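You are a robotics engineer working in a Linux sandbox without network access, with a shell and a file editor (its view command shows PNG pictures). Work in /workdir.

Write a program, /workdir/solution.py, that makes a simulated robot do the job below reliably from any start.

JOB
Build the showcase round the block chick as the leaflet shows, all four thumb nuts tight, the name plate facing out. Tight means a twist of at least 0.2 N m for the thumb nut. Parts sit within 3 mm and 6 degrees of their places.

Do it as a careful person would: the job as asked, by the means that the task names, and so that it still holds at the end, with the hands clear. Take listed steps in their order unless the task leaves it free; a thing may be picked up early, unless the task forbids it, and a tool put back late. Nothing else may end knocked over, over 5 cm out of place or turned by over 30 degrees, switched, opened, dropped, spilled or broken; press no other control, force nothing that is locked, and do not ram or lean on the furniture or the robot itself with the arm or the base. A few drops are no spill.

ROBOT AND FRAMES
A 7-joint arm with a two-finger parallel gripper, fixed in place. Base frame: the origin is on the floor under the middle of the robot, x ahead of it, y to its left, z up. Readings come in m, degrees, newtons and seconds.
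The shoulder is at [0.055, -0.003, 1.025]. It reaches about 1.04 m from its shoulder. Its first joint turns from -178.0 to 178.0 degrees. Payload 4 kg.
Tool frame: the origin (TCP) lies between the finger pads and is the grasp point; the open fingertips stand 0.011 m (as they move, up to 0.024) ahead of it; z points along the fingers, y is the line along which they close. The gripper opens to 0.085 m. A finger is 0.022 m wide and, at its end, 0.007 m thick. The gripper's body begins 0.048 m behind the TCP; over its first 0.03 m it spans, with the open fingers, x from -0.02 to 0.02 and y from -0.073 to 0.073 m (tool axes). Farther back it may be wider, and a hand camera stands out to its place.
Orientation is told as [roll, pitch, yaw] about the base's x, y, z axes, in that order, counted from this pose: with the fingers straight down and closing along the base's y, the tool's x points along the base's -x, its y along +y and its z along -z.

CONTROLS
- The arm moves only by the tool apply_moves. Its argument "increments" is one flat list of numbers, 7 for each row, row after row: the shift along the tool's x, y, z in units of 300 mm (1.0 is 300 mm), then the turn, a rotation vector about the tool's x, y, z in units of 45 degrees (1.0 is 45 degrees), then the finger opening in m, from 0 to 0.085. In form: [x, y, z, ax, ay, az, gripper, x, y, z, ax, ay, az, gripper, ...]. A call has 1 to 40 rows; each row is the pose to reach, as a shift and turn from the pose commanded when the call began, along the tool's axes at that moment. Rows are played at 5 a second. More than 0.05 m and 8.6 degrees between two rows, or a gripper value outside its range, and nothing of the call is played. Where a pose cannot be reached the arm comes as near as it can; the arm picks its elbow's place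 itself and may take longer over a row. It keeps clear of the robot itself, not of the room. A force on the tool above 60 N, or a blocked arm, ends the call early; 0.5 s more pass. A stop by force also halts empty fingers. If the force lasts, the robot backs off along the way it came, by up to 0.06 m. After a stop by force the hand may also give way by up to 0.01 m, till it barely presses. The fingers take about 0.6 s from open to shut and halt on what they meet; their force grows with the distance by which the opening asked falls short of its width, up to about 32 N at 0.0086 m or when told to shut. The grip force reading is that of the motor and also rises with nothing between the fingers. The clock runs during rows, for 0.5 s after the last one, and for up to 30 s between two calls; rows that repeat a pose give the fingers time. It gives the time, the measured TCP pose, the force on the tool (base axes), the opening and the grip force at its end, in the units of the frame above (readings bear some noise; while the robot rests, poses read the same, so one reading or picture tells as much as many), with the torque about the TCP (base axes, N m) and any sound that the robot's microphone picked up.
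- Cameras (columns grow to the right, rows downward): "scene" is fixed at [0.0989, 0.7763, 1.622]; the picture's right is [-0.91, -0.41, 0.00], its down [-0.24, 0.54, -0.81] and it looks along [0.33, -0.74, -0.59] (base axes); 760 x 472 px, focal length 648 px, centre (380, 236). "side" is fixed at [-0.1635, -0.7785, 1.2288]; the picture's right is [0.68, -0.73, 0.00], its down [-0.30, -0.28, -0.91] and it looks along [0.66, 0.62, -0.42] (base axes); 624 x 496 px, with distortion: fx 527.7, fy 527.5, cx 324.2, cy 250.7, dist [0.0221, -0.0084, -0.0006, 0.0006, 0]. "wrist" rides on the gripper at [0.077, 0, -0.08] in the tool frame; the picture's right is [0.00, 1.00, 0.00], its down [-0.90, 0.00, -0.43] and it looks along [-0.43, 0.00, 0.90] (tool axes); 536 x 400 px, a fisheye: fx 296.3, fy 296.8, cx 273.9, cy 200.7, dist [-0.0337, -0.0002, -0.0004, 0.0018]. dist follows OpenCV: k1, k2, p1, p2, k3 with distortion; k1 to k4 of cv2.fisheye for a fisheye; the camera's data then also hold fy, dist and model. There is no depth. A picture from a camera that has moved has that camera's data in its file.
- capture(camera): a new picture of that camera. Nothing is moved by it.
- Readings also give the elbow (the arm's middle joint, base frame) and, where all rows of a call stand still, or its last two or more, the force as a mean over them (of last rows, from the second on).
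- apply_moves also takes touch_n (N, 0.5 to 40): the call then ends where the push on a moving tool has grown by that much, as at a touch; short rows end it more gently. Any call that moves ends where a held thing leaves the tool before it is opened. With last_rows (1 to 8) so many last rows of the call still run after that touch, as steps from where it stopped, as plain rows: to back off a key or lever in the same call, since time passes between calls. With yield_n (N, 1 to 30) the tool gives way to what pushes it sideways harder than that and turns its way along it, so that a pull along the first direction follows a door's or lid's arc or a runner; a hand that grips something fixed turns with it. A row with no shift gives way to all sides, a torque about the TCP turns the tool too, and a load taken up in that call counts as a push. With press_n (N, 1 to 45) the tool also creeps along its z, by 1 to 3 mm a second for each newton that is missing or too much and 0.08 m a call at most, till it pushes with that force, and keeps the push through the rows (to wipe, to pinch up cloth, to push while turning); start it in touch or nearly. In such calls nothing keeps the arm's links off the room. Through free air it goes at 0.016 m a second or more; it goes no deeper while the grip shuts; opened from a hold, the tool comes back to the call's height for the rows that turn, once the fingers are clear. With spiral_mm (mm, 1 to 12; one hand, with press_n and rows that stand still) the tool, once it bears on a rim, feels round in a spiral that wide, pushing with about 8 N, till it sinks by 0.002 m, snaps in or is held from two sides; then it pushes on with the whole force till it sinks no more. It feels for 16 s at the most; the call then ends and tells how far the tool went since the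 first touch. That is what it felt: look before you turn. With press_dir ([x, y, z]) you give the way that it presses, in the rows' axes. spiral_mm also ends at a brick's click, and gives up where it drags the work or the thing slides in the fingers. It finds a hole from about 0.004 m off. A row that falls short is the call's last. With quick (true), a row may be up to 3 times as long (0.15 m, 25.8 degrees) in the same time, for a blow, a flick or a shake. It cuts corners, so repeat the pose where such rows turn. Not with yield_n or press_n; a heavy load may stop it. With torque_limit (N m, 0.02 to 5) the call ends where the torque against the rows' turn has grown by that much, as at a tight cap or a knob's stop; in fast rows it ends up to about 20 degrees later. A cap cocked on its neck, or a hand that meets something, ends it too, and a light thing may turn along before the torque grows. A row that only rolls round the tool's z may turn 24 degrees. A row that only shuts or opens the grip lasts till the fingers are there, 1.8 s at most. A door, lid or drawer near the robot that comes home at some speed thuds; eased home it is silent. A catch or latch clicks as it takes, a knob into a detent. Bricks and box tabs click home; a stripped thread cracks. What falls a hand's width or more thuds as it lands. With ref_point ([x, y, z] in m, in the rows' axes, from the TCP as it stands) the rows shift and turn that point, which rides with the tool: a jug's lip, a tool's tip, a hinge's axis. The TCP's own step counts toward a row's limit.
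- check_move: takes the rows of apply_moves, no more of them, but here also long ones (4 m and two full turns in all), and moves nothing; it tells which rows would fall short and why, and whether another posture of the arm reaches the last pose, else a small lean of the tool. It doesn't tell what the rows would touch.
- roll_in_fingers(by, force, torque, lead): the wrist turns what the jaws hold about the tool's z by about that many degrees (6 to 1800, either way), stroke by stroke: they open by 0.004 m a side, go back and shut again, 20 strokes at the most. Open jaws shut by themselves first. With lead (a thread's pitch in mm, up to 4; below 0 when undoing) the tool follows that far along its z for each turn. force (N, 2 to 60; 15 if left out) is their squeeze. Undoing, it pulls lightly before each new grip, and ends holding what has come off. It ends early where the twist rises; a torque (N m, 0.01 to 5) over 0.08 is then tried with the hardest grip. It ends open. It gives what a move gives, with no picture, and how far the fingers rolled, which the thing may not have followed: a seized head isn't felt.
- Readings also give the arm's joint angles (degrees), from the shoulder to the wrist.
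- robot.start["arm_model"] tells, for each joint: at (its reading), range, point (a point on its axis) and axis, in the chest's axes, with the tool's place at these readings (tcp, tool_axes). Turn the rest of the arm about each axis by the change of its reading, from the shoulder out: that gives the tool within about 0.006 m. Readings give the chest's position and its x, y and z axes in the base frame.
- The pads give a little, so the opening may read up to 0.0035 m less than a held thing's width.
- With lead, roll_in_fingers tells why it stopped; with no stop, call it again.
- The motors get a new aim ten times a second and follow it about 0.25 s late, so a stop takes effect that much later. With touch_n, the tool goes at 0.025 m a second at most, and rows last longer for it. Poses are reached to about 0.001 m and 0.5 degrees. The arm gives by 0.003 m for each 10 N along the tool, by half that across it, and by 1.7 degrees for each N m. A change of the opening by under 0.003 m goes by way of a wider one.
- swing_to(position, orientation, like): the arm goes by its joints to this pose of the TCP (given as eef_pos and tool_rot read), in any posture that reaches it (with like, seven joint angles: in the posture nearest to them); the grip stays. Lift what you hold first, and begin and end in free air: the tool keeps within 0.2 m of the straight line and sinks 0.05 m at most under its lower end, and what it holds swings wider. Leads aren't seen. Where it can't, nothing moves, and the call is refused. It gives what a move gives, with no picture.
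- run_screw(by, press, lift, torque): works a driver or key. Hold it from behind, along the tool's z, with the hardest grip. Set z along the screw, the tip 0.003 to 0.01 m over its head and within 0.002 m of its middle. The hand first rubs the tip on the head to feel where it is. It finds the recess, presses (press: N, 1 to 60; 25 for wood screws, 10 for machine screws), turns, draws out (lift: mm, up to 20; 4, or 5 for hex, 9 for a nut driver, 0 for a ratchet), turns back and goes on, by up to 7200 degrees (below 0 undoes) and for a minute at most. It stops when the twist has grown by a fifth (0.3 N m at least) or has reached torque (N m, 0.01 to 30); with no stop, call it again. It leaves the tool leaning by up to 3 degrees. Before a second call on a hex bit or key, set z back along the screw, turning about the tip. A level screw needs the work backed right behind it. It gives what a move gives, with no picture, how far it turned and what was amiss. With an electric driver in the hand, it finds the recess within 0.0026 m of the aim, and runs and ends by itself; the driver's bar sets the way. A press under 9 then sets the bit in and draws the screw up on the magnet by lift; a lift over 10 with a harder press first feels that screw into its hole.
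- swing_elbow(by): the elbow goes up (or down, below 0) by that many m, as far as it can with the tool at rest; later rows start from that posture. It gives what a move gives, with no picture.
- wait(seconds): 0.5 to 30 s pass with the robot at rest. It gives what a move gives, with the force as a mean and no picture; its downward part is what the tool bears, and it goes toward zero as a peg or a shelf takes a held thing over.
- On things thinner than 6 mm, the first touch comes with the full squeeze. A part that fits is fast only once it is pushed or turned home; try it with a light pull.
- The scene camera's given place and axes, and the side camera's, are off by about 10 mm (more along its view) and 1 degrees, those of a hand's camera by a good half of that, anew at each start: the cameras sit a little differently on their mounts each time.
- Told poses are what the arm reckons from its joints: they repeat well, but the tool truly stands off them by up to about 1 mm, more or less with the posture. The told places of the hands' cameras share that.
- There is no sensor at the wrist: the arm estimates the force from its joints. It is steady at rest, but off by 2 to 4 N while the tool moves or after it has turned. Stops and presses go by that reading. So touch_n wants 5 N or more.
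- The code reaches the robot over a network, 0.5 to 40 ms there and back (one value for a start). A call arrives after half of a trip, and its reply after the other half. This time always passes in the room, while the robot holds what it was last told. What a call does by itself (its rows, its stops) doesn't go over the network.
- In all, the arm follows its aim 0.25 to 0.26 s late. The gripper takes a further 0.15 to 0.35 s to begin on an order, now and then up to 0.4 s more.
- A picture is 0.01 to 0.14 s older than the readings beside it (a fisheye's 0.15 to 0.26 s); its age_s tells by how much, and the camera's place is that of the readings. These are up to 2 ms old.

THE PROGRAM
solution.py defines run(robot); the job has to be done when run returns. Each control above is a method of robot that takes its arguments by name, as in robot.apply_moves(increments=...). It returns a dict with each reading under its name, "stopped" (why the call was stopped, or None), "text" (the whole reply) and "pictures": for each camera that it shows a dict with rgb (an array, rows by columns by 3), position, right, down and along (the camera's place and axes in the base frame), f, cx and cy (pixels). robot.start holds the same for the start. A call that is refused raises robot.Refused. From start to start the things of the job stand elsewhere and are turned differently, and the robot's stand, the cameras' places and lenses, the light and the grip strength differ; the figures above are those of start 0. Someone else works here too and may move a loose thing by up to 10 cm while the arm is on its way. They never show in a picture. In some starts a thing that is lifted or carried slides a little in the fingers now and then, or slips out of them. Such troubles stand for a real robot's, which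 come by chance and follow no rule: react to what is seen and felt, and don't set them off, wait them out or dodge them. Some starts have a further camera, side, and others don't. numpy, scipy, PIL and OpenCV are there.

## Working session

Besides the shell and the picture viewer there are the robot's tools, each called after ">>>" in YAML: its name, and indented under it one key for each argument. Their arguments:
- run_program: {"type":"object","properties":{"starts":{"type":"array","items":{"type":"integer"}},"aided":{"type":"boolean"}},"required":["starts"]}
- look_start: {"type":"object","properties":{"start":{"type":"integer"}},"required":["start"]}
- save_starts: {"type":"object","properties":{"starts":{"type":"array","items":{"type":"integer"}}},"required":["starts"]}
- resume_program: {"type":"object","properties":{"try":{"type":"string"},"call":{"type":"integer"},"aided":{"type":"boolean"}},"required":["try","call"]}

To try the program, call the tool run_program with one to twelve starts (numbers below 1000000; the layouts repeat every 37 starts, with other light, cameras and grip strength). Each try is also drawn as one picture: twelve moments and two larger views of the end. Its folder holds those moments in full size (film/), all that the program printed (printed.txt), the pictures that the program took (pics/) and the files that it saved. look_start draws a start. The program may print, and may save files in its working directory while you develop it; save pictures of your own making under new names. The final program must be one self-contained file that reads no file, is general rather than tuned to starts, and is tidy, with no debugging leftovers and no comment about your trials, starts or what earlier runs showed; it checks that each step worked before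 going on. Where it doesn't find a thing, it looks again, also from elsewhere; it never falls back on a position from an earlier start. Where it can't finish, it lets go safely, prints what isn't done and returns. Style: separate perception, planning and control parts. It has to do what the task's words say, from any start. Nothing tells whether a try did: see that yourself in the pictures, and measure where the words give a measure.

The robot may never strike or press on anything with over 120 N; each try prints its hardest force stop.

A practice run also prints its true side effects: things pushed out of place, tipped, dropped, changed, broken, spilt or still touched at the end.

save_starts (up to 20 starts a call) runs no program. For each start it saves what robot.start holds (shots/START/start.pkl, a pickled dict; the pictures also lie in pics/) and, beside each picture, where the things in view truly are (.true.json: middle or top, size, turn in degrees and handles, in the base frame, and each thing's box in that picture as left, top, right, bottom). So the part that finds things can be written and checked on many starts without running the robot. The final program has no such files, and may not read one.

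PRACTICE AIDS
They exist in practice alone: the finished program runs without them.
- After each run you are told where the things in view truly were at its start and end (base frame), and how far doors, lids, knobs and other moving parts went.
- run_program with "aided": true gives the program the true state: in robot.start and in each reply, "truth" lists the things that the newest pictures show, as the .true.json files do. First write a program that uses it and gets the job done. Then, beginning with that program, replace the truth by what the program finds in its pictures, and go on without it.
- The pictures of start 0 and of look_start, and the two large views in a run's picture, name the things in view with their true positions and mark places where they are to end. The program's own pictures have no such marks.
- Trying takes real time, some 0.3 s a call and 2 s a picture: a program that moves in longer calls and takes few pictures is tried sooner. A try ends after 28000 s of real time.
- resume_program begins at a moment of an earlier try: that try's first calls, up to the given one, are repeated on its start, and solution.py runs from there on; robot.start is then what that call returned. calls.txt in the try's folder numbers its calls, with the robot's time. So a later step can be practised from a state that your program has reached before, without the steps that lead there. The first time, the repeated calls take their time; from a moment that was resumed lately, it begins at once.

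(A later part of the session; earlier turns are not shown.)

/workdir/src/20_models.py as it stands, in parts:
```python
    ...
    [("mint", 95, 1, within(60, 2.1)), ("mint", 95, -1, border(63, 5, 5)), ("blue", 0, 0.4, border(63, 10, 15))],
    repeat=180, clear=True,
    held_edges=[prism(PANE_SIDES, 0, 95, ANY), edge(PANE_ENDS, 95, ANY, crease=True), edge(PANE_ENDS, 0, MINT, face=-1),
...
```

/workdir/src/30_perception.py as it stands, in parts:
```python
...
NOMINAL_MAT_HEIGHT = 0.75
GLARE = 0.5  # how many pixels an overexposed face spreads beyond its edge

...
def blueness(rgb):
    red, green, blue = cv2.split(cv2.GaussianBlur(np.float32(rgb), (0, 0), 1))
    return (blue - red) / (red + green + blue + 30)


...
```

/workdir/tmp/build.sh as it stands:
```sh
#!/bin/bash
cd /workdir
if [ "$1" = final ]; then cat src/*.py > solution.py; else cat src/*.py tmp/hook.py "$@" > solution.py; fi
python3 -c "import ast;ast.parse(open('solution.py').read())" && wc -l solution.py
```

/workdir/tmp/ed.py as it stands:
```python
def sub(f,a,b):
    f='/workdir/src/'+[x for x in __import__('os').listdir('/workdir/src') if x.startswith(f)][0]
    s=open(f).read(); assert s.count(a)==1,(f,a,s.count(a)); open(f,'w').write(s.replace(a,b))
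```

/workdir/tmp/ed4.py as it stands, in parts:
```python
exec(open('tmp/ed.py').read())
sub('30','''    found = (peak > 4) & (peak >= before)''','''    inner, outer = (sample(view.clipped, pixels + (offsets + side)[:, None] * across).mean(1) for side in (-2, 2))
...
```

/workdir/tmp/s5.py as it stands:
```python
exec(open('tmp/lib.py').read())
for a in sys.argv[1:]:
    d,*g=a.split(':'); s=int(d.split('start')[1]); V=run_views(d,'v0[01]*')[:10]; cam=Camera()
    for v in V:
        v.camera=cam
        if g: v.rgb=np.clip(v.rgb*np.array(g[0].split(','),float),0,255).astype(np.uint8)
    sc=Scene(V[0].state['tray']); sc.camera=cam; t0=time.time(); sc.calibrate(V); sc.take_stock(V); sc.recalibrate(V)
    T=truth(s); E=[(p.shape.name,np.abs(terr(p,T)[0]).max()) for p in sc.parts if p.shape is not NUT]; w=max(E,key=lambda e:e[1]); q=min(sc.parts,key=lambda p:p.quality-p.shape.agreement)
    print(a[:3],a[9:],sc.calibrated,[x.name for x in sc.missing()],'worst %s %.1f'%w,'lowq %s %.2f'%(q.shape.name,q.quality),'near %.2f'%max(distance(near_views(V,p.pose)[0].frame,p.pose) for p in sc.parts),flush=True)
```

```bash
cd /workdir; export OMP_NUM_THREADS=1; cat > tmp/ed5.py <<'EOF'
exec(open('tmp/ed.py').read())
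sub('30','GLARE = 0.5 ','GLARE = 0.6 ')
sub('30','''    return (blue - red) / (red + green + blue + 30)''','''    return (blue - np.maximum(red, green + (red - blue) / 2)) / (red + green + blue + 30)''')
sub('20','''    repeat=180, clear=True,''','''    repeat=180, agreement=0.5, clear=True,''')
EOF
python3 tmp/ed5.py; (timeout 560 python3 tmp/s5.py 028_start108 028_start121 028_start126 028_start135 028_start149 028_start158 028_start66 019_start38:1.3,1.2,1.1 019_start39:1.1,1.25,1.35 019_start41:1.3,1.3,1.3 019_start42:0.75,0.75,0.75  019_start51:1.15,1.3,1.15 > tmp/o1.txt 2>&1 &) ; timeout 560 python3 tmp/s5.py 019_start{38,48,52,57,61,62,70} 028_start120:1.1,1.1,1.1 028_start148:1.1,1.1,1.1 028_start108:1.1,1.1,1.1 028_start154:0.8,0.8,0.8 028_start133:0.8,1,0.8; sleep 8; cat tmp/o1.txt; tmp/build.sh tmp/x_slip.py; cp -r src tmp/src_v7
```

```text
019 38 True [] worst turntable 1.6 lowq nut 0.70 near 0.39
019 48 True [] worst pane 1.8 lowq chick 0.74 near 0.36
019 52 True [] worst pane 1.6 lowq post 0.71 near 0.37
019 57 True [] worst pane 3.0 lowq chick 0.72 near 0.38
019 61 True [] worst pane 2.5 lowq pane 0.72 near 0.38
019 62 True [] worst pane 2.0 lowq chick 0.77 near 0.36
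019 70 True [] worst pane 1.4 lowq post 0.80 near 0.37
028 120:1.1,1.1,1.1 True [] worst pane 2.3 lowq chick 0.74 near 0.37
028 148:1.1,1.1,1.1 True [] worst pane 1.1 lowq pane 0.51 near 0.37
028 108:1.1,1.1,1.1 True [] worst pane 4.7 lowq pane 0.59 near 0.37
028 154:0.8,0.8,0.8 True [] worst pane 1.5 lowq post 0.79 near 0.37
028 133:0.8,1,0.8 True [] worst pane 1.8 lowq pane 0.78 near 0.35
028 108 True [] worst pane 1.6 lowq pane 0.70 near 0.37
028 121 True [] worst turntable 2.0 lowq chick 0.70 near 0.37
028 126 True [] worst chick 7.5 lowq chick 0.62 near 0.37
028 135 True [] worst pane 1.2 lowq chick 0.75 near 0.37
028 149 True [] worst turntable 1.5 lowq base 0.81 near 0.38
028 158 True [] worst pane 3.5 lowq chick 0.75 near 0.37
028 66 True [] worst pane 2.2 lowq chick 0.76 near 0.36
019 38:1.3,1.2,1.1 True [] worst turntable 1.9 lowq pane 0.68 near 0.39
019 39:1.1,1.25,1.35 True [] worst chick 2.1 lowq pane 0.50 near 0.37
019 41:1.3,1.3,1.3 True [] worst pane 4.2 lowq pane 0.53 near 0.36
019 42:0.75,0.75,0.75 True [] worst pane 2.8 lowq post 0.82 near 0.37
019 51:1.15,1.3,1.15 True [] worst lid 2.7 lowq pane 0.49 near 0.36
2367 solution.py
```

>>> run_program:
  starts: [108,120,123,126,133,135,148,149,154,158,66,121]
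  aided: true

```text
start 108: the program ran to its end; ended at 575 s after 371 calls; force stops 0; side effects: case lid is still touched; case nut1 was dropped, not set down; case lid was dropped, not set down; case nut2 was dropped, not set down; case platter was dropped, not set down; case nut3 was dropped, not set down; picture: runs/029_start108/film.png
truly, at the start (base frame, m): showcase base middle [0.505, -0.065, 0.816], turned -90.0 degrees; thrust bearing middle [0.417, -0.215, 0.754], turned -171.0 degrees; red turntable middle [0.371, -0.37, 0.762], turned 13.0 degrees; block chick middle [0.348, -0.133, 0.776], turned 35.0 degrees; showcase lid middle [0.535, -0.355, 0.765], turned -90.0 degrees; slotted post middle [0.37, 0.105, 0.799], turned -90.0 degrees; clear pane middle [0.385, 0.24, 0.797], turned -90.0 degrees; slotted post middle [0.44, 0.105, 0.799], turned -90.0 degrees; clear pane middle [0.445, 0.24, 0.797], turned -90.0 degrees; slotted post middle [0.51, 0.105, 0.799], turned -90.0 degrees; clear pane middle [0.505, 0.24, 0.797], turned -90.0 degrees; slotted post middle [0.58, 0.105, 0.799], turned -90.0 degrees; clear pane middle [0.565, 0.24, 0.797], turned -90.0 degrees; name plate middle [0.585, -0.215, 0.763], turned -90.0 degrees; thumb nut middle [0.301, -0.02, 0.747], turned -113.0 degrees; thumb nut middle [0.449, 0.05, 0.756], turned -82.0 degrees
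truly, at the end (base frame, m): showcase base middle [0.505, -0.065, 0.816], turned -90.0 degrees; thrust bearing middle [0.516, -0.065, 0.776], turned -168.0 degrees; red turntable middle [0.516, -0.065, 0.794], turned 63.0 degrees; block chick middle [0.512, -0.065, 0.826], turned 90.0 degrees; showcase lid middle [0.512, -0.164, 0.93], turned -146.0 degrees; slotted post middle [0.37, 0.105, 0.799], turned -90.0 degrees; clear pane middle [0.385, 0.24, 0.797], turned -90.0 degrees; slotted post middle [0.44, 0.105, 0.799], turned -90.0 degrees; clear pane middle [0.445, 0.24, 0.797], turned -90.0 degrees; slotted post middle [0.51, 0.105, 0.799], turned -90.0 degrees; clear pane middle [0.505, 0.24, 0.797], turned -90.0 degrees; slotted post middle [0.58, 0.105, 0.799], turned -90.0 degrees; clear pane middle [0.565, 0.24, 0.797], turned -90.0 degrees; name plate middle [0.585, -0.215, 0.763], turned -90.0 degrees; thumb nut middle [0.5, -0.215, 0.756], turned -19.0 degrees; thumb nut middle [0.364, 0.01, 0.756], turned -44.0 degrees
nut: forced; trying again
nut: forced; trying again
nut: forced; trying again
nut: it isn't where it was; trying again
nut: forced; trying again
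nut: the fingers didn't shut on it; trying again
nut: the fingers didn't shut on it; trying again
bearing: forced; trying again
turntable: forced; trying again
chick: forced; trying again
lid: the fingers didn't shut on it; trying again
lid: forced; trying again
ABORT end

start 120: the program ran to its end; ended at 721 s after 401 calls; force stops 0; side effects: case nut0 on the floor; case nut1 was dropped, not set down; case nut3 was dropped, not set down; case nut0 was dropped, not set down; case nut2 was dropped, not set down; case platter was dropped, not set down; picture: runs/029_start120/film.png
truly, at the start (base frame, m): showcase base middle [0.544, 0.382, 0.816], turned -45.0 degrees; thrust bearing middle [0.416, 0.32, 0.754], turned 38.0 degrees; red turntable middle [0.675, 0.074, 0.762], turned -45.0 degrees; block chick middle [0.655, 0.29, 0.776], turned 3.0 degrees; showcase lid middle [0.771, 0.198, 0.765], turned -45.0 degrees; slotted post middle [0.329, 0.407, 0.799], turned -45.0 degrees; clear pane middle [0.244, 0.513, 0.797], turned -45.0 degrees; slotted post middle [0.378, 0.456, 0.799], turned -45.0 degrees; clear pane middle [0.286, 0.555, 0.797], turned -45.0 degrees; slotted post middle [0.428, 0.506, 0.799], turned -45.0 degrees; clear pane middle [0.329, 0.598, 0.797], turned -45.0 degrees; slotted post middle [0.477, 0.555, 0.799], turned -45.0 degrees; clear pane middle [0.371, 0.64, 0.797], turned -45.0 degrees; name plate middle [0.707, 0.332, 0.763], turned -45.0 degrees; thumb nut middle [0.511, 0.123, 0.747], turned -123.0 degrees; thumb nut middle [0.168, 0.462, 0.747], turned -162.0 degrees
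truly, at the end (base frame, m): showcase base middle [0.527, 0.4, 0.816], turned -44.0 degrees; thrust bearing middle [0.535, 0.407, 0.776], turned 40.0 degrees; red turntable middle [0.535, 0.407, 0.794], turned -3.0 degrees; block chick middle [0.628, 0.336, 0.769], turned 136.0 degrees; showcase lid middle [0.771, 0.198, 0.765], turned -45.0 degrees; slotted post middle [0.329, 0.407, 0.799], turned -45.0 degrees; clear pane middle [0.244, 0.513, 0.797], turned -45.0 degrees; slotted post middle [0.378, 0.456, 0.799], turned -45.0 degrees; clear pane middle [0.286, 0.555, 0.797], turned -45.0 degrees; slotted post middle [0.428, 0.506, 0.799], turned -45.0 degrees; clear pane middle [0.329, 0.598, 0.797], turned -45.0 degrees; slotted post middle [0.477, 0.555, 0.799], turned -45.0 degrees; clear pane middle [0.371, 0.64, 0.797], turned -45.0 degrees; name plate middle [0.707, 0.332, 0.763], turned -45.0 degrees; thumb nut middle [0.374, 1.153, 0.007], turned -61.0 degrees; thumb nut middle [0.118, 0.158, 0.053], turned 58.0 degrees
nut: forced; trying again
nut: forced; trying again
nut: forced; trying again
nut: forced; trying again
turntable: forced; trying again
chick: forced; trying again
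chick: the fingers didn't shut on it; trying again
chick: the fingers didn't shut on it; trying again
chick: something is in the fingers' way; trying again
chick: there is no room to grasp it; trying again
chick: the fingers didn't shut on it; trying again
chick: there is no room to grasp it; trying again
ABORT time

start 123: the program ran to its end; ended at 556 s after 340 calls; force stops 0; side effects: case lid is still touched; case lid was dropped, not set down; case nut1 was dropped, not set down; case nut2 was dropped, not set down; case bearing was dropped, not set down; case platter was dropped, not set down; picture: runs/029_start123/film.png
truly, at the start (base frame, m): showcase base middle [0.58, 0.346, 0.816], turned -45.0 degrees; thrust bearing middle [0.613, 0.081, 0.754], turned -78.0 degrees; red turntable middle [0.711, 0.039, 0.762], turned -45.0 degrees; block chick middle [0.696, 0.217, 0.776], turned 133.0 degrees; showcase lid middle [0.806, 0.163, 0.765], turned -45.0 degrees; slotted post middle [0.364, 0.371, 0.799], turned -45.0 degrees; clear pane middle [0.279, 0.477, 0.797], turned -45.0 degrees; slotted post middle [0.414, 0.421, 0.799], turned -45.0 degrees; clear pane middle [0.322, 0.52, 0.797], turned -45.0 degrees; slotted post middle [0.463, 0.47, 0.799], turned -45.0 degrees; clear pane middle [0.364, 0.562, 0.797], turned -45.0 degrees; slotted post middle [0.513, 0.52, 0.799], turned -45.0 degrees; clear pane middle [0.407, 0.605, 0.797], turned -45.0 degrees; name plate middle [0.742, 0.297, 0.763], turned -45.0 degrees; thumb nut middle [0.514, 0.45, 0.756], turned -113.0 degrees; thumb nut middle [0.321, 0.294, 0.747], turned -111.0 degrees
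truly, at the end (base frame, m): showcase base middle [0.58, 0.347, 0.816], turned -45.0 degrees; thrust bearing middle [0.588, 0.353, 0.776], turned -53.0 degrees; red turntable middle [0.587, 0.354, 0.794], turned -15.0 degrees; block chick middle [0.591, 0.357, 0.826], turned -45.0 degrees; showcase lid middle [0.674, 0.279, 0.914], turned -89.0 degrees; slotted post middle [0.364, 0.371, 0.799], turned -45.0 degrees; clear pane middle [0.279, 0.477, 0.797], turned -45.0 degrees; slotted post middle [0.414, 0.421, 0.799], turned -45.0 degrees; clear pane middle [0.322, 0.52, 0.797], turned -45.0 degrees; slotted post middle [0.463, 0.47, 0.799], turned -45.0 degrees; clear pane middle [0.364, 0.562, 0.797], turned -45.0 degrees; slotted post middle [0.513, 0.52, 0.799], turned -45.0 degrees; clear pane middle [0.407, 0.605, 0.797], turned -45.0 degrees; name plate middle [0.742, 0.297, 0.763], turned -45.0 degrees; thumb nut middle [0.417, 0.311, 0.756], turned -84.0 degrees; thumb nut middle [0.63, 0.162, 0.756], turned -141.0 degrees
nut: forced; trying again
nut: forced; trying again
nut: forced; trying again
nut: forced; trying again
bearing: forced; trying again
turntable: forced; trying again
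chick: forced; trying again
chick: the fingers didn't shut on it; trying again
lid: forced; trying again
ABORT end

start 126: the program ran to its end; ended at 594 s after 365 calls; force stops 0; side effects: case lid is still touched; case nut1 was dropped, not set down; case nut3 was dropped, not set down; case nut0 was dropped, not set down; case nut2 was dropped, not set down; case lid was dropped, not set down; picture: runs/029_start126/film.png
truly, at the start (base frame, m): showcase base middle [0.58, 0.276, 0.816], turned -45.0 degrees; thrust bearing middle [0.554, 0.088, 0.754], turned -19.0 degrees; red turntable middle [0.724, -0.054, 0.762], turned 138.0 degrees; block chick middle [0.416, 0.144, 0.771], turned -77.0 degrees; showcase lid middle [0.806, 0.092, 0.765], turned -45.0 degrees; slotted post middle [0.364, 0.301, 0.799], turned -45.0 degrees; clear pane middle [0.279, 0.407, 0.797], turned -45.0 degrees; slotted post middle [0.414, 0.35, 0.799], turned -45.0 degrees; clear pane middle [0.322, 0.449, 0.797], turned -45.0 degrees; slotted post middle [0.463, 0.4, 0.799], turned -45.0 degrees; clear pane middle [0.364, 0.491, 0.797], turned -45.0 degrees; slotted post middle [0.513, 0.449, 0.799], turned -45.0 degrees; clear pane middle [0.407, 0.534, 0.797], turned -45.0 degrees; name plate middle [0.742, 0.226, 0.763], turned -45.0 degrees; thumb nut middle [0.545, 0.422, 0.756], turned 162.0 degrees; thumb nut middle [0.365, 0.201, 0.747], turned -106.0 degrees
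truly, at the end (base frame, m): showcase base middle [0.58, 0.276, 0.816], turned -45.0 degrees; thrust bearing middle [0.587, 0.282, 0.776], turned -8.0 degrees; red turntable middle [0.641, 0.157, 0.779], turned 145.0 degrees; block chick middle [0.416, 0.144, 0.771], turned -77.0 degrees; showcase lid middle [0.676, 0.207, 0.914], turned -90.0 degrees; slotted post middle [0.364, 0.301, 0.799], turned -45.0 degrees; clear pane middle [0.279, 0.407, 0.797], turned -45.0 degrees; slotted post middle [0.414, 0.35, 0.799], turned -45.0 degrees; clear pane middle [0.322, 0.449, 0.797], turned -45.0 degrees; slotted post middle [0.463, 0.4, 0.799], turned -45.0 degrees; clear pane middle [0.364, 0.491, 0.797], turned -45.0 degrees; slotted post middle [0.512, 0.449, 0.799], turned -43.0 degrees; clear pane middle [0.407, 0.534, 0.797], turned -45.0 degrees; name plate middle [0.742, 0.226, 0.763], turned -45.0 degrees; thumb nut middle [0.672, 0.157, 0.756], turned 124.0 degrees; thumb nut middle [0.512, 0.144, 0.756], turned -83.0 degrees
nut: it isn't where it was; trying again
nut: forced; trying again
nut: forced; trying again
nut: forced; trying again
nut: forced; trying again
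bearing: forced; trying again
turntable: it isn't where it was; trying again
turntable: forced; trying again
lid: forced; trying again
ABORT end

start 133: the program ran to its end; ended at 520 s after 316 calls; force stops 0; side effects: case lid is still touched; case nut2 was dropped, not set down; case nut1 was dropped, not set down; case nut0 was dropped, not set down; case nut3 was dropped, not set down; case bearing was dropped, not set down; picture: runs/029_start133/film.png
truly, at the start (base frame, m): showcase base middle [0.505, -0.165, 0.816], turned -90.0 degrees; thrust bearing middle [0.535, -0.297, 0.754], turned 124.0 degrees; red turntable middle [0.373, -0.46, 0.762], turned -156.0 degrees; block chick middle [0.446, -0.31, 0.776], turned 147.0 degrees; showcase lid middle [0.535, -0.455, 0.765], turned -90.0 degrees; slotted post middle [0.37, 0.005, 0.799], turned -90.0 degrees; clear pane middle [0.385, 0.14, 0.797], turned -90.0 degrees; slotted post middle [0.44, 0.005, 0.799], turned -90.0 degrees; clear pane middle [0.445, 0.14, 0.797], turned -90.0 degrees; slotted post middle [0.51, 0.005, 0.799], turned -90.0 degrees; clear pane middle [0.505, 0.14, 0.797], turned -90.0 degrees; slotted post middle [0.58, 0.005, 0.799], turned -90.0 degrees; clear pane middle [0.565, 0.14, 0.797], turned -90.0 degrees; name plate middle [0.585, -0.315, 0.763], turned -90.0 degrees; thumb nut middle [0.287, -0.069, 0.747], turned -70.0 degrees; thumb nut middle [0.349, 0.118, 0.756], turned 164.0 degrees
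truly, at the end (base frame, m): showcase base middle [0.505, -0.165, 0.816], turned -90.0 degrees; thrust bearing middle [0.515, -0.166, 0.776], turned 124.0 degrees; red turntable middle [0.516, -0.165, 0.794], turned -128.0 degrees; block chick middle [0.52, -0.166, 0.826], turned -89.0 degrees; showcase lid middle [0.524, -0.27, 0.913], turned -142.0 degrees; slotted post middle [0.37, 0.005, 0.799], turned -90.0 degrees; clear pane middle [0.385, 0.14, 0.797], turned -90.0 degrees; slotted post middle [0.44, 0.005, 0.799], turned -90.0 degrees; clear pane middle [0.445, 0.14, 0.797], turned -90.0 degrees; slotted post middle [0.51, 0.005, 0.799], turned -90.0 degrees; clear pane middle [0.505, 0.14, 0.797], turned -90.0 degrees; slotted post middle [0.58, 0.005, 0.799], turned -90.0 degrees; clear pane middle [0.565, 0.14, 0.797], turned -90.0 degrees; name plate middle [0.585, -0.312, 0.763], turned -90.0 degrees; thumb nut middle [0.364, -0.284, 0.756], turned -130.0 degrees; thumb nut middle [0.364, -0.09, 0.756], turned 160.0 degrees
nut: forced; trying again
nut: it isn't where it was; trying again
nut: forced; trying again
nut: forced; trying again
nut: forced; trying again
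bearing: forced; trying again
turntable: forced; trying again
chick: forced; trying again
lid: forced; trying again
ABORT end

start 135: the program ran to its end; ended at 569 s after 378 calls; force stops 0; side effects: case lid is still touched; case platter was dropped, not set down; case nut3 was dropped, not set down; case nut0 was dropped, not set down; case lid was dropped, not set down; case nut1 was dropped, not set down; picture: runs/029_start135/film.png
truly, at the start (base frame, m): showcase base middle [0.438, 0.346, 0.816], turned -45.0 degrees; thrust bearing middle [0.463, 0.104, 0.754], turned -143.0 degrees; red turntable middle [0.569, 0.039, 0.762], turned -45.0 degrees; block chick middle [0.505, 0.223, 0.776], turned -162.0 degrees; showcase lid middle [0.665, 0.163, 0.765], turned -45.0 degrees; slotted post middle [0.223, 0.371, 0.799], turned -45.0 degrees; clear pane middle [0.138, 0.477, 0.797], turned -45.0 degrees; slotted post middle [0.272, 0.421, 0.799], turned -45.0 degrees; clear pane middle [0.18, 0.52, 0.797], turned -45.0 degrees; slotted post middle [0.322, 0.47, 0.799], turned -45.0 degrees; clear pane middle [0.223, 0.562, 0.797], turned -45.0 degrees; slotted post middle [0.371, 0.52, 0.799], turned -45.0 degrees; clear pane middle [0.265, 0.605, 0.797], turned -45.0 degrees; name plate middle [0.601, 0.297, 0.763], turned -45.0 degrees; thumb nut middle [0.389, 0.109, 0.75], turned 106.0 degrees; thumb nut middle [0.258, 0.308, 0.756], turned 52.0 degrees
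truly, at the end (base frame, m): showcase base middle [0.438, 0.346, 0.816], turned -45.0 degrees; thrust bearing middle [0.446, 0.354, 0.776], turned -125.0 degrees; red turntable middle [0.462, 0.132, 0.762], turned 8.0 degrees; block chick middle [0.505, 0.224, 0.776], turned -161.0 degrees; showcase lid middle [0.514, 0.267, 0.914], turned -90.0 degrees; slotted post middle [0.223, 0.371, 0.799], turned -45.0 degrees; clear pane middle [0.138, 0.477, 0.797], turned -45.0 degrees; slotted post middle [0.272, 0.421, 0.799], turned -45.0 degrees; clear pane middle [0.18, 0.52, 0.797], turned -45.0 degrees; slotted post middle [0.322, 0.47, 0.799], turned -45.0 degrees; clear pane middle [0.223, 0.562, 0.797], turned -45.0 degrees; slotted post middle [0.371, 0.52, 0.799], turned -45.0 degrees; clear pane middle [0.265, 0.605, 0.797], turned -45.0 degrees; name plate middle [0.601, 0.297, 0.763], turned -45.0 degrees; thumb nut middle [0.176, -0.111, 0.053], turned 102.0 degrees; thumb nut middle [0.275, 0.312, 0.756], turned 45.0 degrees
nut: forced; trying again
nut: there is no room to grasp it; trying again
nut: forced; trying again
nut: forced; trying again
nut: forced; trying again
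bearing: forced; trying again
turntable: forced; trying again
turntable: the fingers didn't shut on it; trying again
turntable: the fingers didn't shut on it; trying again
turntable: the fingers didn't shut on it; trying again
turntable: the fingers didn't shut on it; trying again
turntable: the fingers didn't shut on it; trying again
turntable: the fingers didn't shut on it; trying again
turntable: the fingers didn't shut on it; trying again
lid: something is in the fingers' way; trying again
lid: forced; trying again
ABORT end

start 148: the program ran to its end; ended at 620 s after 383 calls; force stops 0; side effects: case nut0 on the floor; case lid is still touched; case nut0 was dropped, not set down; case lid was dropped, not set down; case nut2 was dropped, not set down; case nut1 was dropped, not set down; picture: runs/029_start148/film.png
truly, at the start (base frame, m): showcase base middle [0.485, -0.189, 0.816], turned 7.0 degrees; thrust bearing middle [0.469, -0.358, 0.754], turned 166.0 degrees; red turntable middle [0.38, -0.525, 0.762], turned -90.0 degrees; block chick middle [0.532, -0.373, 0.776], turned 7.0 degrees; showcase lid middle [0.535, -0.505, 0.765], turned -90.0 degrees; slotted post middle [0.37, -0.045, 0.799], turned -90.0 degrees; clear pane middle [0.385, 0.09, 0.797], turned -90.0 degrees; slotted post middle [0.44, -0.045, 0.799], turned -90.0 degrees; clear pane middle [0.445, 0.09, 0.797], turned -90.0 degrees; slotted post middle [0.51, -0.045, 0.799], turned -90.0 degrees; clear pane middle [0.505, 0.09, 0.797], turned -90.0 degrees; slotted post middle [0.58, -0.045, 0.799], turned -90.0 degrees; clear pane middle [0.565, 0.09, 0.797], turned -90.0 degrees; name plate middle [0.585, -0.365, 0.763], turned -90.0 degrees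; thumb nut middle [0.297, -0.384, 0.747], turned 74.0 degrees; thumb nut middle [0.289, -0.276, 0.747], turned 69.0 degrees
truly, at the end (base frame, m): showcase base middle [0.485, -0.189, 0.816], turned 7.0 degrees; thrust bearing middle [0.485, -0.178, 0.776], turned -173.0 degrees; red turntable middle [0.485, -0.179, 0.794], turned -54.0 degrees; block chick middle [0.484, -0.175, 0.826], turned 7.0 degrees; showcase lid middle [0.505, -0.308, 0.913], turned -135.0 degrees; slotted post middle [0.37, -0.045, 0.799], turned -90.0 degrees; clear pane middle [0.385, 0.09, 0.797], turned -90.0 degrees; slotted post middle [0.44, -0.045, 0.799], turned -90.0 degrees; clear pane middle [0.445, 0.09, 0.797], turned -90.0 degrees; slotted post middle [0.51, -0.045, 0.799], turned -90.0 degrees; clear pane middle [0.505, 0.09, 0.797], turned -90.0 degrees; slotted post middle [0.58, -0.045, 0.799], turned -90.0 degrees; clear pane middle [0.565, 0.09, 0.797], turned -90.0 degrees; name plate middle [0.585, -0.365, 0.763], turned -90.0 degrees; thumb nut middle [0.017, -0.564, 0.007], turned -62.0 degrees; thumb nut middle [0.381, -0.335, 0.756], turned -169.0 degrees
nut: forced; trying again
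nut: forced; trying again
nut: forced; trying again
nut: forced; trying again
bearing: forced; trying again
bearing: it slipped out of the fingers; trying again
bearing: it isn't where it was; trying again
turntable: forced; trying again
chick: forced; trying again
lid: forced; trying again
lid: it slipped out of the fingers; trying again
ABORT end

start 149: the program ran to its end; ended at 721 s after 384 calls; force stops 0; side effects: case nut1 was dropped, not set down; case platter was dropped, not set down; case bearing was dropped, not set down; case nut2 was dropped, not set down; picture: runs/029_start149/film.png
truly, at the start (base frame, m): showcase base middle [0.58, 0.346, 0.816], turned -45.0 degrees; thrust bearing middle [0.462, 0.159, 0.745], turned 43.0 degrees; red turntable middle [0.724, 0.01, 0.762], turned 77.0 degrees; block chick middle [0.64, 0.099, 0.776], turned 116.0 degrees; showcase lid middle [0.806, 0.163, 0.765], turned -45.0 degrees; slotted post middle [0.364, 0.371, 0.799], turned -45.0 degrees; clear pane middle [0.279, 0.477, 0.797], turned -45.0 degrees; slotted post middle [0.414, 0.421, 0.799], turned -45.0 degrees; clear pane middle [0.322, 0.52, 0.797], turned -45.0 degrees; slotted post middle [0.463, 0.47, 0.799], turned -45.0 degrees; clear pane middle [0.364, 0.562, 0.797], turned -45.0 degrees; slotted post middle [0.513, 0.52, 0.799], turned -45.0 degrees; clear pane middle [0.407, 0.605, 0.797], turned -45.0 degrees; name plate middle [0.742, 0.297, 0.763], turned -45.0 degrees; thumb nut middle [0.257, 0.451, 0.756], turned 92.0 degrees; thumb nut middle [0.326, 0.297, 0.747], turned 67.0 degrees
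truly, at the end (base frame, m): showcase base middle [0.58, 0.347, 0.816], turned -45.0 degrees; thrust bearing middle [0.587, 0.354, 0.776], turned 62.0 degrees; red turntable middle [0.587, 0.354, 0.794], turned 122.0 degrees; block chick middle [0.636, 0.24, 0.778], turned 43.0 degrees; showcase lid middle [0.806, 0.163, 0.765], turned -45.0 degrees; slotted post middle [0.364, 0.371, 0.799], turned -45.0 degrees; clear pane middle [0.279, 0.477, 0.797], turned -45.0 degrees; slotted post middle [0.414, 0.421, 0.799], turned -45.0 degrees; clear pane middle [0.322, 0.52, 0.797], turned -45.0 degrees; slotted post middle [0.463, 0.47, 0.799], turned -45.0 degrees; clear pane middle [0.364, 0.562, 0.797], turned -45.0 degrees; slotted post middle [0.513, 0.52, 0.799], turned -45.0 degrees; clear pane middle [0.407, 0.605, 0.797], turned -45.0 degrees; name plate middle [0.742, 0.297, 0.763], turned -45.0 degrees; thumb nut middle [0.692, 0.247, 0.756], turned 17.0 degrees; thumb nut middle [0.63, 0.184, 0.756], turned -9.0 degrees
nut: forced; trying again
nut: forced; trying again
nut: the fingers didn't shut on it; trying again
nut: it slipped out of the fingers; trying again
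nut: forced; trying again
bearing: forced; trying again
bearing: the fingers didn't shut on it; trying again
turntable: forced; trying again
chick: forced; trying again
chick: the fingers didn't shut on it; trying again
chick: it has slid in the fingers; trying again
chick: the fingers didn't shut on it; trying again
chick: the fingers didn't shut on it; trying again
ABORT time

start 154: the program ran to its end; ended at 632 s after 383 calls; force stops 0; side effects: case nut1 on the floor; case lid is still touched; case lid was dropped, not set down; case nut0 was dropped, not set down; case platter was dropped, not set down; case nut1 was dropped, not set down; picture: runs/029_start154/film.png
truly, at the start (base frame, m): showcase base middle [0.58, 0.346, 0.816], turned -45.0 degrees; thrust bearing middle [0.501, 0.231, 0.754], turned 55.0 degrees; red turntable middle [0.711, 0.039, 0.762], turned -45.0 degrees; block chick middle [0.7, 0.25, 0.776], turned -37.0 degrees; showcase lid middle [0.806, 0.163, 0.765], turned -45.0 degrees; slotted post middle [0.364, 0.371, 0.799], turned -45.0 degrees; clear pane middle [0.279, 0.477, 0.797], turned -45.0 degrees; slotted post middle [0.414, 0.421, 0.799], turned -45.0 degrees; clear pane middle [0.322, 0.52, 0.797], turned -45.0 degrees; slotted post middle [0.463, 0.47, 0.799], turned -45.0 degrees; clear pane middle [0.364, 0.562, 0.797], turned -45.0 degrees; slotted post middle [0.513, 0.52, 0.799], turned -45.0 degrees; clear pane middle [0.407, 0.605, 0.797], turned -45.0 degrees; name plate middle [0.742, 0.297, 0.763], turned -45.0 degrees; thumb nut middle [0.618, 0.17, 0.756], turned -148.0 degrees; thumb nut middle [0.206, 0.42, 0.747], turned -110.0 degrees
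truly, at the end (base frame, m): showcase base middle [0.58, 0.346, 0.816], turned -45.0 degrees; thrust bearing middle [0.588, 0.354, 0.776], turned 55.0 degrees; red turntable middle [0.588, 0.353, 0.794], turned -15.0 degrees; block chick middle [0.59, 0.356, 0.826], turned -45.0 degrees; showcase lid middle [0.66, 0.292, 0.931], turned -106.0 degrees; slotted post middle [0.364, 0.371, 0.799], turned -45.0 degrees; clear pane middle [0.279, 0.477, 0.797], turned -45.0 degrees; slotted post middle [0.414, 0.421, 0.799], turned -45.0 degrees; clear pane middle [0.322, 0.52, 0.797], turned -45.0 degrees; slotted post middle [0.463, 0.47, 0.799], turned -45.0 degrees; clear pane middle [0.364, 0.562, 0.797], turned -45.0 degrees; slotted post middle [0.513, 0.52, 0.799], turned -45.0 degrees; clear pane middle [0.407, 0.605, 0.797], turned -45.0 degrees; name plate middle [0.742, 0.297, 0.763], turned -45.0 degrees; thumb nut middle [0.617, 0.173, 0.756], turned -123.0 degrees; thumb nut middle [0.129, 0.327, 0.007], turned 35.0 degrees
nut: forced; trying again
nut: forced; trying again
nut: forced; trying again
nut: forced; trying again
nut: the fingers didn't shut on it; trying again
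turntable: forced; trying again
chick: forced; trying again
lid: forced; trying again
ABORT end

start 158: the program ran to its end; ended at 464 s after 293 calls; force stops 0; side effects: case nut2 on the floor; case lid is still touched; case bearing was dropped, not set down; case nut1 was dropped, not set down; case nut3 was dropped, not set down; case nut2 was dropped, not set down; picture: runs/029_start158/film.png
truly, at the start (base frame, m): showcase base middle [0.505, -0.015, 0.816], turned -90.0 degrees; thrust bearing middle [0.294, -0.194, 0.745], turned -55.0 degrees; red turntable middle [0.38, -0.325, 0.762], turned -90.0 degrees; block chick middle [0.503, -0.179, 0.776], turned 16.0 degrees; showcase lid middle [0.535, -0.305, 0.765], turned -90.0 degrees; slotted post middle [0.37, 0.155, 0.799], turned -90.0 degrees; clear pane middle [0.385, 0.29, 0.797], turned -90.0 degrees; slotted post middle [0.44, 0.155, 0.799], turned -90.0 degrees; clear pane middle [0.445, 0.29, 0.797], turned -90.0 degrees; slotted post middle [0.51, 0.155, 0.799], turned -90.0 degrees; clear pane middle [0.505, 0.29, 0.797], turned -90.0 degrees; slotted post middle [0.58, 0.155, 0.799], turned -90.0 degrees; clear pane middle [0.565, 0.29, 0.797], turned -90.0 degrees; name plate middle [0.585, -0.165, 0.763], turned -90.0 degrees; thumb nut middle [0.333, 0.063, 0.756], turned 123.0 degrees; thumb nut middle [0.403, -0.151, 0.756], turned 1.0 degrees
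truly, at the end (base frame, m): showcase base middle [0.505, -0.015, 0.816], turned -90.0 degrees; thrust bearing middle [0.515, -0.016, 0.776], turned -31.0 degrees; red turntable middle [0.516, -0.015, 0.794], turned -63.0 degrees; block chick middle [0.52, -0.015, 0.826], turned -91.0 degrees; showcase lid middle [0.524, -0.131, 0.915], turned -135.0 degrees; slotted post middle [0.37, 0.155, 0.799], turned -90.0 degrees; clear pane middle [0.385, 0.29, 0.797], turned -90.0 degrees; slotted post middle [0.44, 0.155, 0.799], turned -90.0 degrees; clear pane middle [0.445, 0.29, 0.797], turned -90.0 degrees; slotted post middle [0.51, 0.155, 0.799], turned -90.0 degrees; clear pane middle [0.505, 0.29, 0.797], turned -90.0 degrees; slotted post middle [0.58, 0.155, 0.799], turned -90.0 degrees; clear pane middle [0.565, 0.29, 0.797], turned -90.0 degrees; name plate middle [0.585, -0.165, 0.763], turned -90.0 degrees; thumb nut middle [0.378, -0.226, 0.756], turned -27.0 degrees; thumb nut middle [0.424, -0.165, 0.756], turned 10.0 degrees
nut: forced; trying again
nut: forced; trying again
nut: forced; trying again
nut: forced; trying again
bearing: forced; trying again
turntable: forced; trying again
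chick: forced; trying again
lid: forced; trying again
ABORT end

start 66: the program ran to its end; ended at 569 s after 356 calls; force stops 0; side effects: case nut2 on the floor; case lid is still touched; case nut3 was dropped, not set down; case platter was dropped, not set down; case nut2 was dropped, not set down; case bearing was dropped, not set down; picture: runs/029_start66/film.png
truly, at the start (base frame, m): showcase base middle [0.544, 0.311, 0.816], turned -45.0 degrees; thrust bearing middle [0.566, 0.102, 0.754], turned -123.0 degrees; red turntable middle [0.675, 0.004, 0.762], turned -45.0 degrees; block chick middle [0.564, -0.005, 0.766], turned -129.0 degrees; showcase lid middle [0.771, 0.127, 0.765], turned -45.0 degrees; slotted post middle [0.329, 0.336, 0.799], turned -45.0 degrees; clear pane middle [0.244, 0.442, 0.797], turned -45.0 degrees; slotted post middle [0.378, 0.385, 0.799], turned -45.0 degrees; clear pane middle [0.286, 0.484, 0.797], turned -45.0 degrees; slotted post middle [0.428, 0.435, 0.799], turned -45.0 degrees; clear pane middle [0.329, 0.527, 0.797], turned -45.0 degrees; slotted post middle [0.477, 0.484, 0.799], turned -45.0 degrees; clear pane middle [0.371, 0.569, 0.797], turned -45.0 degrees; name plate middle [0.707, 0.262, 0.763], turned -45.0 degrees; thumb nut middle [0.637, 0.209, 0.756], turned -141.0 degrees; thumb nut middle [0.391, 0.224, 0.756], turned 154.0 degrees
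truly, at the end (base frame, m): showcase base middle [0.544, 0.311, 0.816], turned -45.0 degrees; thrust bearing middle [0.551, 0.319, 0.776], turned -81.0 degrees; red turntable middle [0.552, 0.319, 0.794], turned -13.0 degrees; block chick middle [0.555, 0.322, 0.826], turned -45.0 degrees; showcase lid middle [0.64, 0.242, 0.915], turned -90.0 degrees; slotted post middle [0.329, 0.336, 0.799], turned -45.0 degrees; clear pane middle [0.244, 0.442, 0.797], turned -45.0 degrees; slotted post middle [0.378, 0.385, 0.799], turned -45.0 degrees; clear pane middle [0.286, 0.484, 0.797], turned -45.0 degrees; slotted post middle [0.428, 0.435, 0.799], turned -46.0 degrees; clear pane middle [0.329, 0.527, 0.797], turned -45.0 degrees; slotted post middle [0.477, 0.484, 0.799], turned -45.0 degrees; clear pane middle [0.371, 0.569, 0.797], turned -45.0 degrees; name plate middle [0.707, 0.262, 0.763], turned -45.0 degrees; thumb nut middle [0.656, 0.211, 0.756], turned -162.0 degrees; thumb nut middle [0.497, 0.158, 0.756], turned 39.0 degrees
nut: forced; trying again
nut: forced; trying again
nut: it isn't where it was; trying again
nut: forced; trying again
nut: forced; trying again
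nut: there is no room to grasp it; trying again
bearing: forced; trying again
bearing: the fingers didn't shut on it; trying again
turntable: forced; trying again
chick: forced; trying again
lid: forced; trying again
ABORT end

start 121: the program ran to its end; ended at 540 s after 342 calls; force stops 0; side effects: case nut2 on the floor; case lid is still touched; case platter was dropped, not set down; case nut3 was dropped, not set down; case nut2 was dropped, not set down; case nut0 was dropped, not set down; picture: runs/029_start121/film.png
truly, at the start (base frame, m): showcase base middle [0.505, -0.015, 0.816], turned -90.0 degrees; thrust bearing middle [0.294, -0.194, 0.745], turned -55.0 degrees; red turntable middle [0.38, -0.325, 0.762], turned -90.0 degrees; block chick middle [0.503, -0.179, 0.776], turned 16.0 degrees; showcase lid middle [0.535, -0.305, 0.765], turned -90.0 degrees; slotted post middle [0.37, 0.155, 0.799], turned -90.0 degrees; clear pane middle [0.385, 0.29, 0.797], turned -90.0 degrees; slotted post middle [0.44, 0.155, 0.799], turned -90.0 degrees; clear pane middle [0.445, 0.29, 0.797], turned -90.0 degrees; slotted post middle [0.51, 0.155, 0.799], turned -90.0 degrees; clear pane middle [0.505, 0.29, 0.797], turned -90.0 degrees; slotted post middle [0.58, 0.155, 0.799], turned -90.0 degrees; clear pane middle [0.565, 0.29, 0.797], turned -90.0 degrees; name plate middle [0.585, -0.165, 0.763], turned -90.0 degrees; thumb nut middle [0.333, 0.063, 0.756], turned 123.0 degrees; thumb nut middle [0.403, -0.151, 0.756], turned 1.0 degrees
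truly, at the end (base frame, m): showcase base middle [0.505, -0.015, 0.816], turned -90.0 degrees; thrust bearing middle [0.516, -0.015, 0.776], turned 1.0 degrees; red turntable middle [0.516, -0.015, 0.794], turned -7.0 degrees; block chick middle [0.52, -0.015, 0.826], turned -90.0 degrees; showcase lid middle [0.514, -0.122, 0.914], turned -142.0 degrees; slotted post middle [0.37, 0.155, 0.799], turned -90.0 degrees; clear pane middle [0.385, 0.29, 0.797], turned -90.0 degrees; slotted post middle [0.439, 0.155, 0.799], turned -89.0 degrees; clear pane middle [0.445, 0.29, 0.797], turned -90.0 degrees; slotted post middle [0.51, 0.155, 0.799], turned -90.0 degrees; clear pane middle [0.505, 0.29, 0.797], turned -90.0 degrees; slotted post middle [0.58, 0.155, 0.799], turned -90.0 degrees; clear pane middle [0.565, 0.29, 0.797], turned -90.0 degrees; name plate middle [0.585, -0.165, 0.763], turned -90.0 degrees; thumb nut middle [0.395, -0.226, 0.756], turned 112.0 degrees; thumb nut middle [0.409, -0.165, 0.756], turned 11.0 degrees
nut: forced; trying again
nut: forced; trying again
nut: forced; trying again
nut: forced; trying again
nut: there is no room to grasp it; trying again
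nut: there is no room to grasp it; trying again
nut: there is no room to grasp it; trying again
nut: there is no room to grasp it; trying again
nut: there is no room to grasp it; trying again
nut: there is no room to grasp it; trying again
nut: there is no room to grasp it; trying again
bearing: forced; trying again
turntable: forced; trying again
chick: forced; trying again
lid: it isn't where it was; trying again
lid: forced; trying again
ABORT end
```

```bash
cd /workdir; for d in runs/029_*; do echo -n "${d:14}: "; grep -E "PRINT|FOUND|TIP OVER|RESULT|RELOC" $d/log.txt | sed -E 's/^ *[0-9.]+ c[0-9]+ //; s/PRINT [a-z]+: //; s/; trying again//; s/FOUND False nut \[.*\] y\S+ (t[0-9]+)\S* nut_?(\S*).*/\2-\1/; s/FOUND False (\w+) \[ *\S+ +\S+ +([0-9]+)\S* *\] y\S+ (t[0-9]+).*(TILT[0-9]+)/\1-z\2-\3-\4/;  s/FOUND False (\w+) \[ *\S+ +\S+ +([0-9]+)\S* *\] y\S+ (t[0-9]+).*/\1-z\2-\3/; s/TIP OVER.*/TIP/; s/RELOCATE.*/mv/; s/RESULT nut.*/OK;/; s/the fingers didn.t shut on it/NOSHUT/; s/there is no room to grasp it/NOROOM/; s/it isn.t where it was/MOVED/; s/RESULT //' | tr '\n' ' ' | cut -c1-900; echo; echo; done
```

```text
108: mv forced down-t0 TIP mv down-t0 TIP edge-t0 TIP -t0 -t0 OK; mv forced -t0 -t0 OK; forced -t43 mv MOVED -t0 -t0 OK; mv forced -t0 NOSHUT -t0 NOSHUT failed nut the nut can't be found forced bearing-z749-t0-TILT180 in bearing forced turntable-z757-t10-TILT10 in turntable mv forced chick-z749-t0 in chick NOSHUT lid-z749-t0 forced lid-z763-t10-TILT11 lid held 


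120: mv forced -t0 -t0 OK; forced down-t0 TIP mv down-t0 TIP edge-t0 TIP mv edge-t0 TIP -t0 -t0 OK; forced failed nut the nut can't be found forced failed nut the nut can't be found in bearing forced turntable-z757-t11-TILT12 in turntable forced chick-z753-t6-TILT90 mv NOSHUT chick-z758-t48-TILT90 mv NOSHUT chick-z753-t56-TILT90 mv something is in the fingers' way chick-z765-t79-TILT90 mv NOROOM chick-z743-t40-TILT90 mv NOSHUT chick-z763-t75-TILT96 mv NOROOM 


121: mv forced down-t0 TIP mv down-t0 TIP edge-t0 TIP -t0 -t0 OK; forced -t0 -t0 OK; forced failed nut the nut can't be found forced edge-t0 TIP mv NOROOM edge-t0 TIP mv NOROOM edge-t0 TIP mv NOROOM edge-t0 TIP mv NOROOM edge-t0 TIP mv NOROOM edge-t0 TIP mv NOROOM edge-t0 TIP mv NOROOM failed nut the nut went wrong 8 times mv forced bearing-z749-t0 in bearing forced turntable-z756-t10-TILT11 in turntable forced chick-z749-t0 in chick MOVED lid-z749-t0 forced lid-z749-t0 lid held 


123: forced edge-t0 TIP mv edge-t0 TIP -t0 -t0 OK; forced -t0 -t0 OK; forced -t0 -t0 OK; forced down-t0 TIP mv down-t0 TIP edge-t0 TIP mv edge-t0 TIP -t0 -t0 OK; mv forced bearing-z750-t0 in bearing forced turntable-z750-t0 in turntable forced chick-z750-t0 NOSHUT chick-z750-t0 in chick forced lid-z750-t0 lid held 


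126: MOVED -t0 forced -t0 mv -t0 OK; forced down-t0 TIP mv down-t0 TIP edge-t0 TIP -t0 -t0 OK; forced -t81 mv edge-t0 OK; mv forced down-t0 TIP mv down-t0 TIP edge-t0 TIP -t0 -t0 OK; forced bearing-z749-t0 in bearing MOVED turntable-z749-t0 forced failed turntable the turntable can't be found forced lid-z749-t0 lid held 


133: forced down-t0 TIP mv down-t0 TIP edge-t0 TIP mv edge-t0 TIP -t0 -t0 OK; MOVED -t0 forced -t0 mv -t0 OK; forced -t0 -t0 OK; mv forced -t0 mv down-t0 OK; forced bearing-z747-t0 in bearing forced turntable-z747-t0 in turntable forced chick-z747-t0 in chick forced lid-z747-t0 lid held 


135: mv forced edge-t0 TIP mv NOROOM failed nut the nut can't be found forced down-t0 TIP mv down-t0 TIP edge-t0 TIP -t0 -t0 OK; forced -t0 -t0 OK; forced -t0 -t0 OK; forced bearing-z749-t0 in bearing forced turntable-z768-t23-TILT156 NOSHUT turntable-z769-t24-TILT156 NOSHUT turntable-z769-t24-TILT156 NOSHUT turntable-z769-t24-TILT156 NOSHUT turntable-z769-t24-TILT156 NOSHUT turntable-z769-t24-TILT156 NOSHUT turntable-z769-t24-TILT156 NOSHUT failed turntable the turntable went wrong 8 times something is in the fingers' way lid-z749-t0 forced lid-z749-t0 lid held 


148: forced down-t0 TIP edge-t0 TIP -t0 -t0 OK; forced edge-t0 TIP mv edge-t0 TIP -t0 -t0 OK; forced -t16 mv down-t0 OK; forced failed nut the nut can't be found forced bearing-z767-t46-TILT47 mv it slipped out of the fingers bearing-z764-t45-TILT47 mv MOVED bearing-z748-t0 in bearing forced turntable-z748-t0 in turntable forced chick-z771-t91-TILT90 mv in chick forced lid-z748-t0 it slipped out of the fingers lid-z748-t0 lid held 


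149: forced -t0 -t0 OK; forced -t86 mv NOSHUT edge-t0 TIP mv edge-t0 TIP mv edge-t0 TIP mv edge-t0 TIP mv edge-t0 TIP it slipped out of the fingers -t0 -t0 OK; forced -t0 -t0 OK; forced bearing-z758-t25-TILT26 mv NOSHUT bearing-z749-t0 in bearing forced turntable-z776-t37-TILT38 in turntable forced chick-z747-t22-TILT90 mv NOSHUT chick-z749-t0-TILT90 it has slid in the fingers chick-z751-t47-TILT90 mv NOSHUT chick-z754-t26-TILT90 mv NOSHUT chick-z749-t0-TILT90 


154: forced down-t0 TIP mv down-t0 TIP edge-t0 TIP -t0 -t0 OK; forced -t0 -t0 OK; forced -t0 -t0 OK; forced down-t0 TIP mv down-t0 TIP -t84 mv NOSHUT edge-t0 TIP mv edge-t0 TIP mv edge-t0 TIP -t0 -t0 OK; in bearing forced turntable-z757-t9-TILT10 in turntable forced chick-z749-t0 in chick forced lid-z766-t12-TILT12 lid held 


158: forced failed nut the nut can't be found mv forced down-t0 TIP mv down-t0 TIP edge-t0 TIP -t0 -t0 OK; forced -t0 -t0 OK; forced -t0 -t0 OK; mv forced bearing-z751-t0 in bearing forced turntable-z764-t14-TILT15 in turntable forced chick-z751-t0 in chick forced lid-z751-t0 lid held 


66: mv forced down-t0 TIP mv down-t0 TIP edge-t0 TIP mv edge-t0 TIP -t0 -t0 OK; forced -t0 -t0 OK; MOVED -t0 forced -t0 -t0 OK; mv forced edge-t0 TIP mv NOROOM failed nut the nut can't be found forced bearing-z776-t53 mv NOSHUT bearing-z767-t0 in bearing forced turntable-z749-t0 in turntable mv forced chick-z749-t0 mv in chick forced lid-z749-t0 lid held 
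```

```bash
cd /workdir; grep -E "TIP OVER|hover|FOUND" runs/029_start149/log.txt | sed -n 4,22p | cut -c1-150; echo; grep -B6 -A1 "lid: the fingers" runs/029_start108/log.txt | cut -c1-190;  echo; grep -B6 -A1 "chick: the fingers" runs/029_start123/log.txt | cut -c1-190; echo; grep -B5 "nut: the fingers" runs/029_start108/log.txt | cut -c1-190; echo;  grep -B4 "lid: something" runs/029_start135/log.txt | cut -c1-220; cat tmp/show.py
```

```text
 132.9 c74 FOUND False nut [554.5 187.6 761.4] y-101.9 t86.4 nut 
 150.9 c87 FOUND False nut [555.4 197.4 749.2] y16.5 t0.0 nut_edge 
 150.9 c87 TIP OVER nut_edge [555.4 197.4 749.2] y16.5 t0.0
 163.9 c94    hover [512.1 214.4 749.2] y-60.0 t0.0 tool tilt 0 J [  12   42  -21   93   19   49 -101]
 176.4 c103 FOUND False nut [513.4 213.2 749.2] y-66.1 t0.0 nut_edge 
 176.4 c103 TIP OVER nut_edge [513.4 213.2 749.2] y-66.1 t0.0
 188.4 c110    hover [512.1 214.4 749.2] y-60.0 t0.0 tool tilt 0 J [ -7  57 -61  92  54  66  52]
 201.3 c119 FOUND False nut [513.  214.8 749.2] y-66.1 t0.0 nut_edge 
 201.3 c119 TIP OVER nut_edge [513.  214.8 749.2] y-66.1 t0.0
 213.6 c126    hover [512.1 214.4 749.2] y-60.0 t0.0 tool tilt 0 J [ -7  56 -60  91  53  65  54]
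 226.3 c135 FOUND False nut [513.4 214.9 749.2] y-68.6 t0.0 nut_edge 
 226.3 c135 TIP OVER nut_edge [513.4 214.9 749.2] y-68.6 t0.0
 240.1 c142    hover [512.1 214.4 749.2] y-60.0 t0.0 tool tilt 0 J [ -7  56 -60  91  52  64  54]
 252.9 c151 FOUND False nut [512.2 214.1 749.2] y-56.8 t0.0 nut_edge 
 252.9 c151 TIP OVER nut_edge [512.2 214.1 749.2] y-56.8 t0.0
 272.3 c163 FOUND False nut [506.3 221.1 749.2] y-45.0 t0.0 nut 
 284.7 c170    hover [501.5 225.1 749.2] y-45.0 t0.0 tool tilt 0 J [ -2  51 -50  93  45  58  -4]
 297.1 c179 FOUND False nut [501.7 225.5 749.2] y-45.0 t0.0 nut 
 315.5 c191 FOUND False nut [256.  452.3 749.2] y-45.0 t0.0 nut ERR[ 0.  -0.7  0.2]

 525.7 c337    lower True chick 
 528.8 c340   v118 confirm base True q0.90/267 d [-0.  -0.1  0. ] ERR[0.5 0.8 0.3] dy0.1
 528.8 c340   v118 sight chick q0.71/91 [-0.3  0.2  0. ] ERR[7.2 1.  0.3] dy-179.9
 528.8 c340 RESULT in chick
 528.8 c340 GRASP lid lean 0 at [ 0.   0.  37.8] open 51
 532.1 c342   v119 confirm lid True q0.67/129 d [-0.6  2.2 -0. ] ERR[ 26.  -10.5   0.3] dy-0.9
 539.9 c347 PRINT lid: the fingers didn't shut on it; trying again
 539.9 c347 SEARCH lid [ 534.  -352.5  749.3] y-89.9 t0.0

 467.8 c289 PRINT chick: forced; trying again
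 467.8 c289 SEARCH chick [697.5 225.7 787.7] y127.7 t0.0
 474.4 c295 FOUND False chick [701.2 221.1 750.4] y-158.5 t0.0 chick ERR[5.7 1.4 1.4] dy65.5
 474.4 c295 MOUNT chick cpu 39 real 768
 474.4 c295 GRASP chick lean 0 at [ 0.  0. 59.] open 42
 484.8 c298   v95 confirm chick True q0.56/87 d [-1.5 -0.1  0. ] ERR[4.  1.2 1.4] dy62.5
 492.6 c303 PRINT chick: the fingers didn't shut on it; trying again
 492.6 c303 SEARCH chick [699.7 221.  750.4] y-161.5 t0.0

 311.7 c184 PRINT nut: forced; trying again
 311.7 c184 SEARCH nut [280.7  89.8 782.7] y-89.5 t14.0
 326.9 c196 FOUND False nut [ 588.4 -193.3  749.3] y-90.0 t0.0 nut 
 326.9 c196 GRASP nut lean 0 at [ 7.  -0.  26.4] open 44
 330.9 c198   v67 confirm nut False q0.30/33 d [ 2.  -3.1  0. ] 
 339.1 c203 PRINT nut: the fingers didn't shut on it; trying again
 339.1 c203 SEARCH nut [ 588.4 -193.3  749.3] y-90.0 t0.0
 352.2 c215 FOUND False nut [ 280.2 -112.   740.3] y-90.0 t0.0 nut 
 352.2 c215 GRASP nut lean 0 at [ 1.   3.9 26.4] open 44
 356.9 c217   v74 confirm nut False q0.18/39 d [ 1.1  2.3 -0. ] 
 364.1 c222 PRINT nut: the fingers didn't shut on it; trying again

 526.5 c348 GRASP lid lean 0 at [-0.   0.  37.8] open 51
 529.8 c350   v117 confirm lid True q0.98/131 d [-5.7 -2.5 -0. ] ERR[21.4 16.1  0.2] dy-0.1
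 530.8 c352    > apply 9 {'touch': 8} [659.3 160.8 795.2] [ -0.2   0.  -45.2] F [-0.1 -0.3  1.1] Tz -0.03 o51.2 g0.5 J [  5  64  -5  61 123] e1.26 row 9: touch; the commanded pose now lies on the row's line,  
 533.4 c353    > apply 2 {'touch': 8} [659.4 160.8 795.2] [ -0.2   0.  -45.2] F [-0.6 -0.2  0.8] Tz 0.03 o51.5 g0.6 J [  5  64  -4  61 123] e1.26 row 2: touch; the commanded pose now lies on the row's line,  
 536.0 c354 PRINT lid: something is in the fingers' way; trying again
exec(open('tmp/lib.py').read())
ims=[]
for a in sys.argv[2:]:
    d,n=a.split(':'); r=pickle.load(open(glob.glob(f'runs/{d}/v{int(n):03d}*.pkl')[0],'rb')); im=r['pictures']['wrist']['rgb'][:,:,::-1].copy()
    cv2.putText(im,a,(4,16),0,0.6,(255,0,255),1); ims.append(im)
mosaic(ims,int(sys.argv[1]))
```

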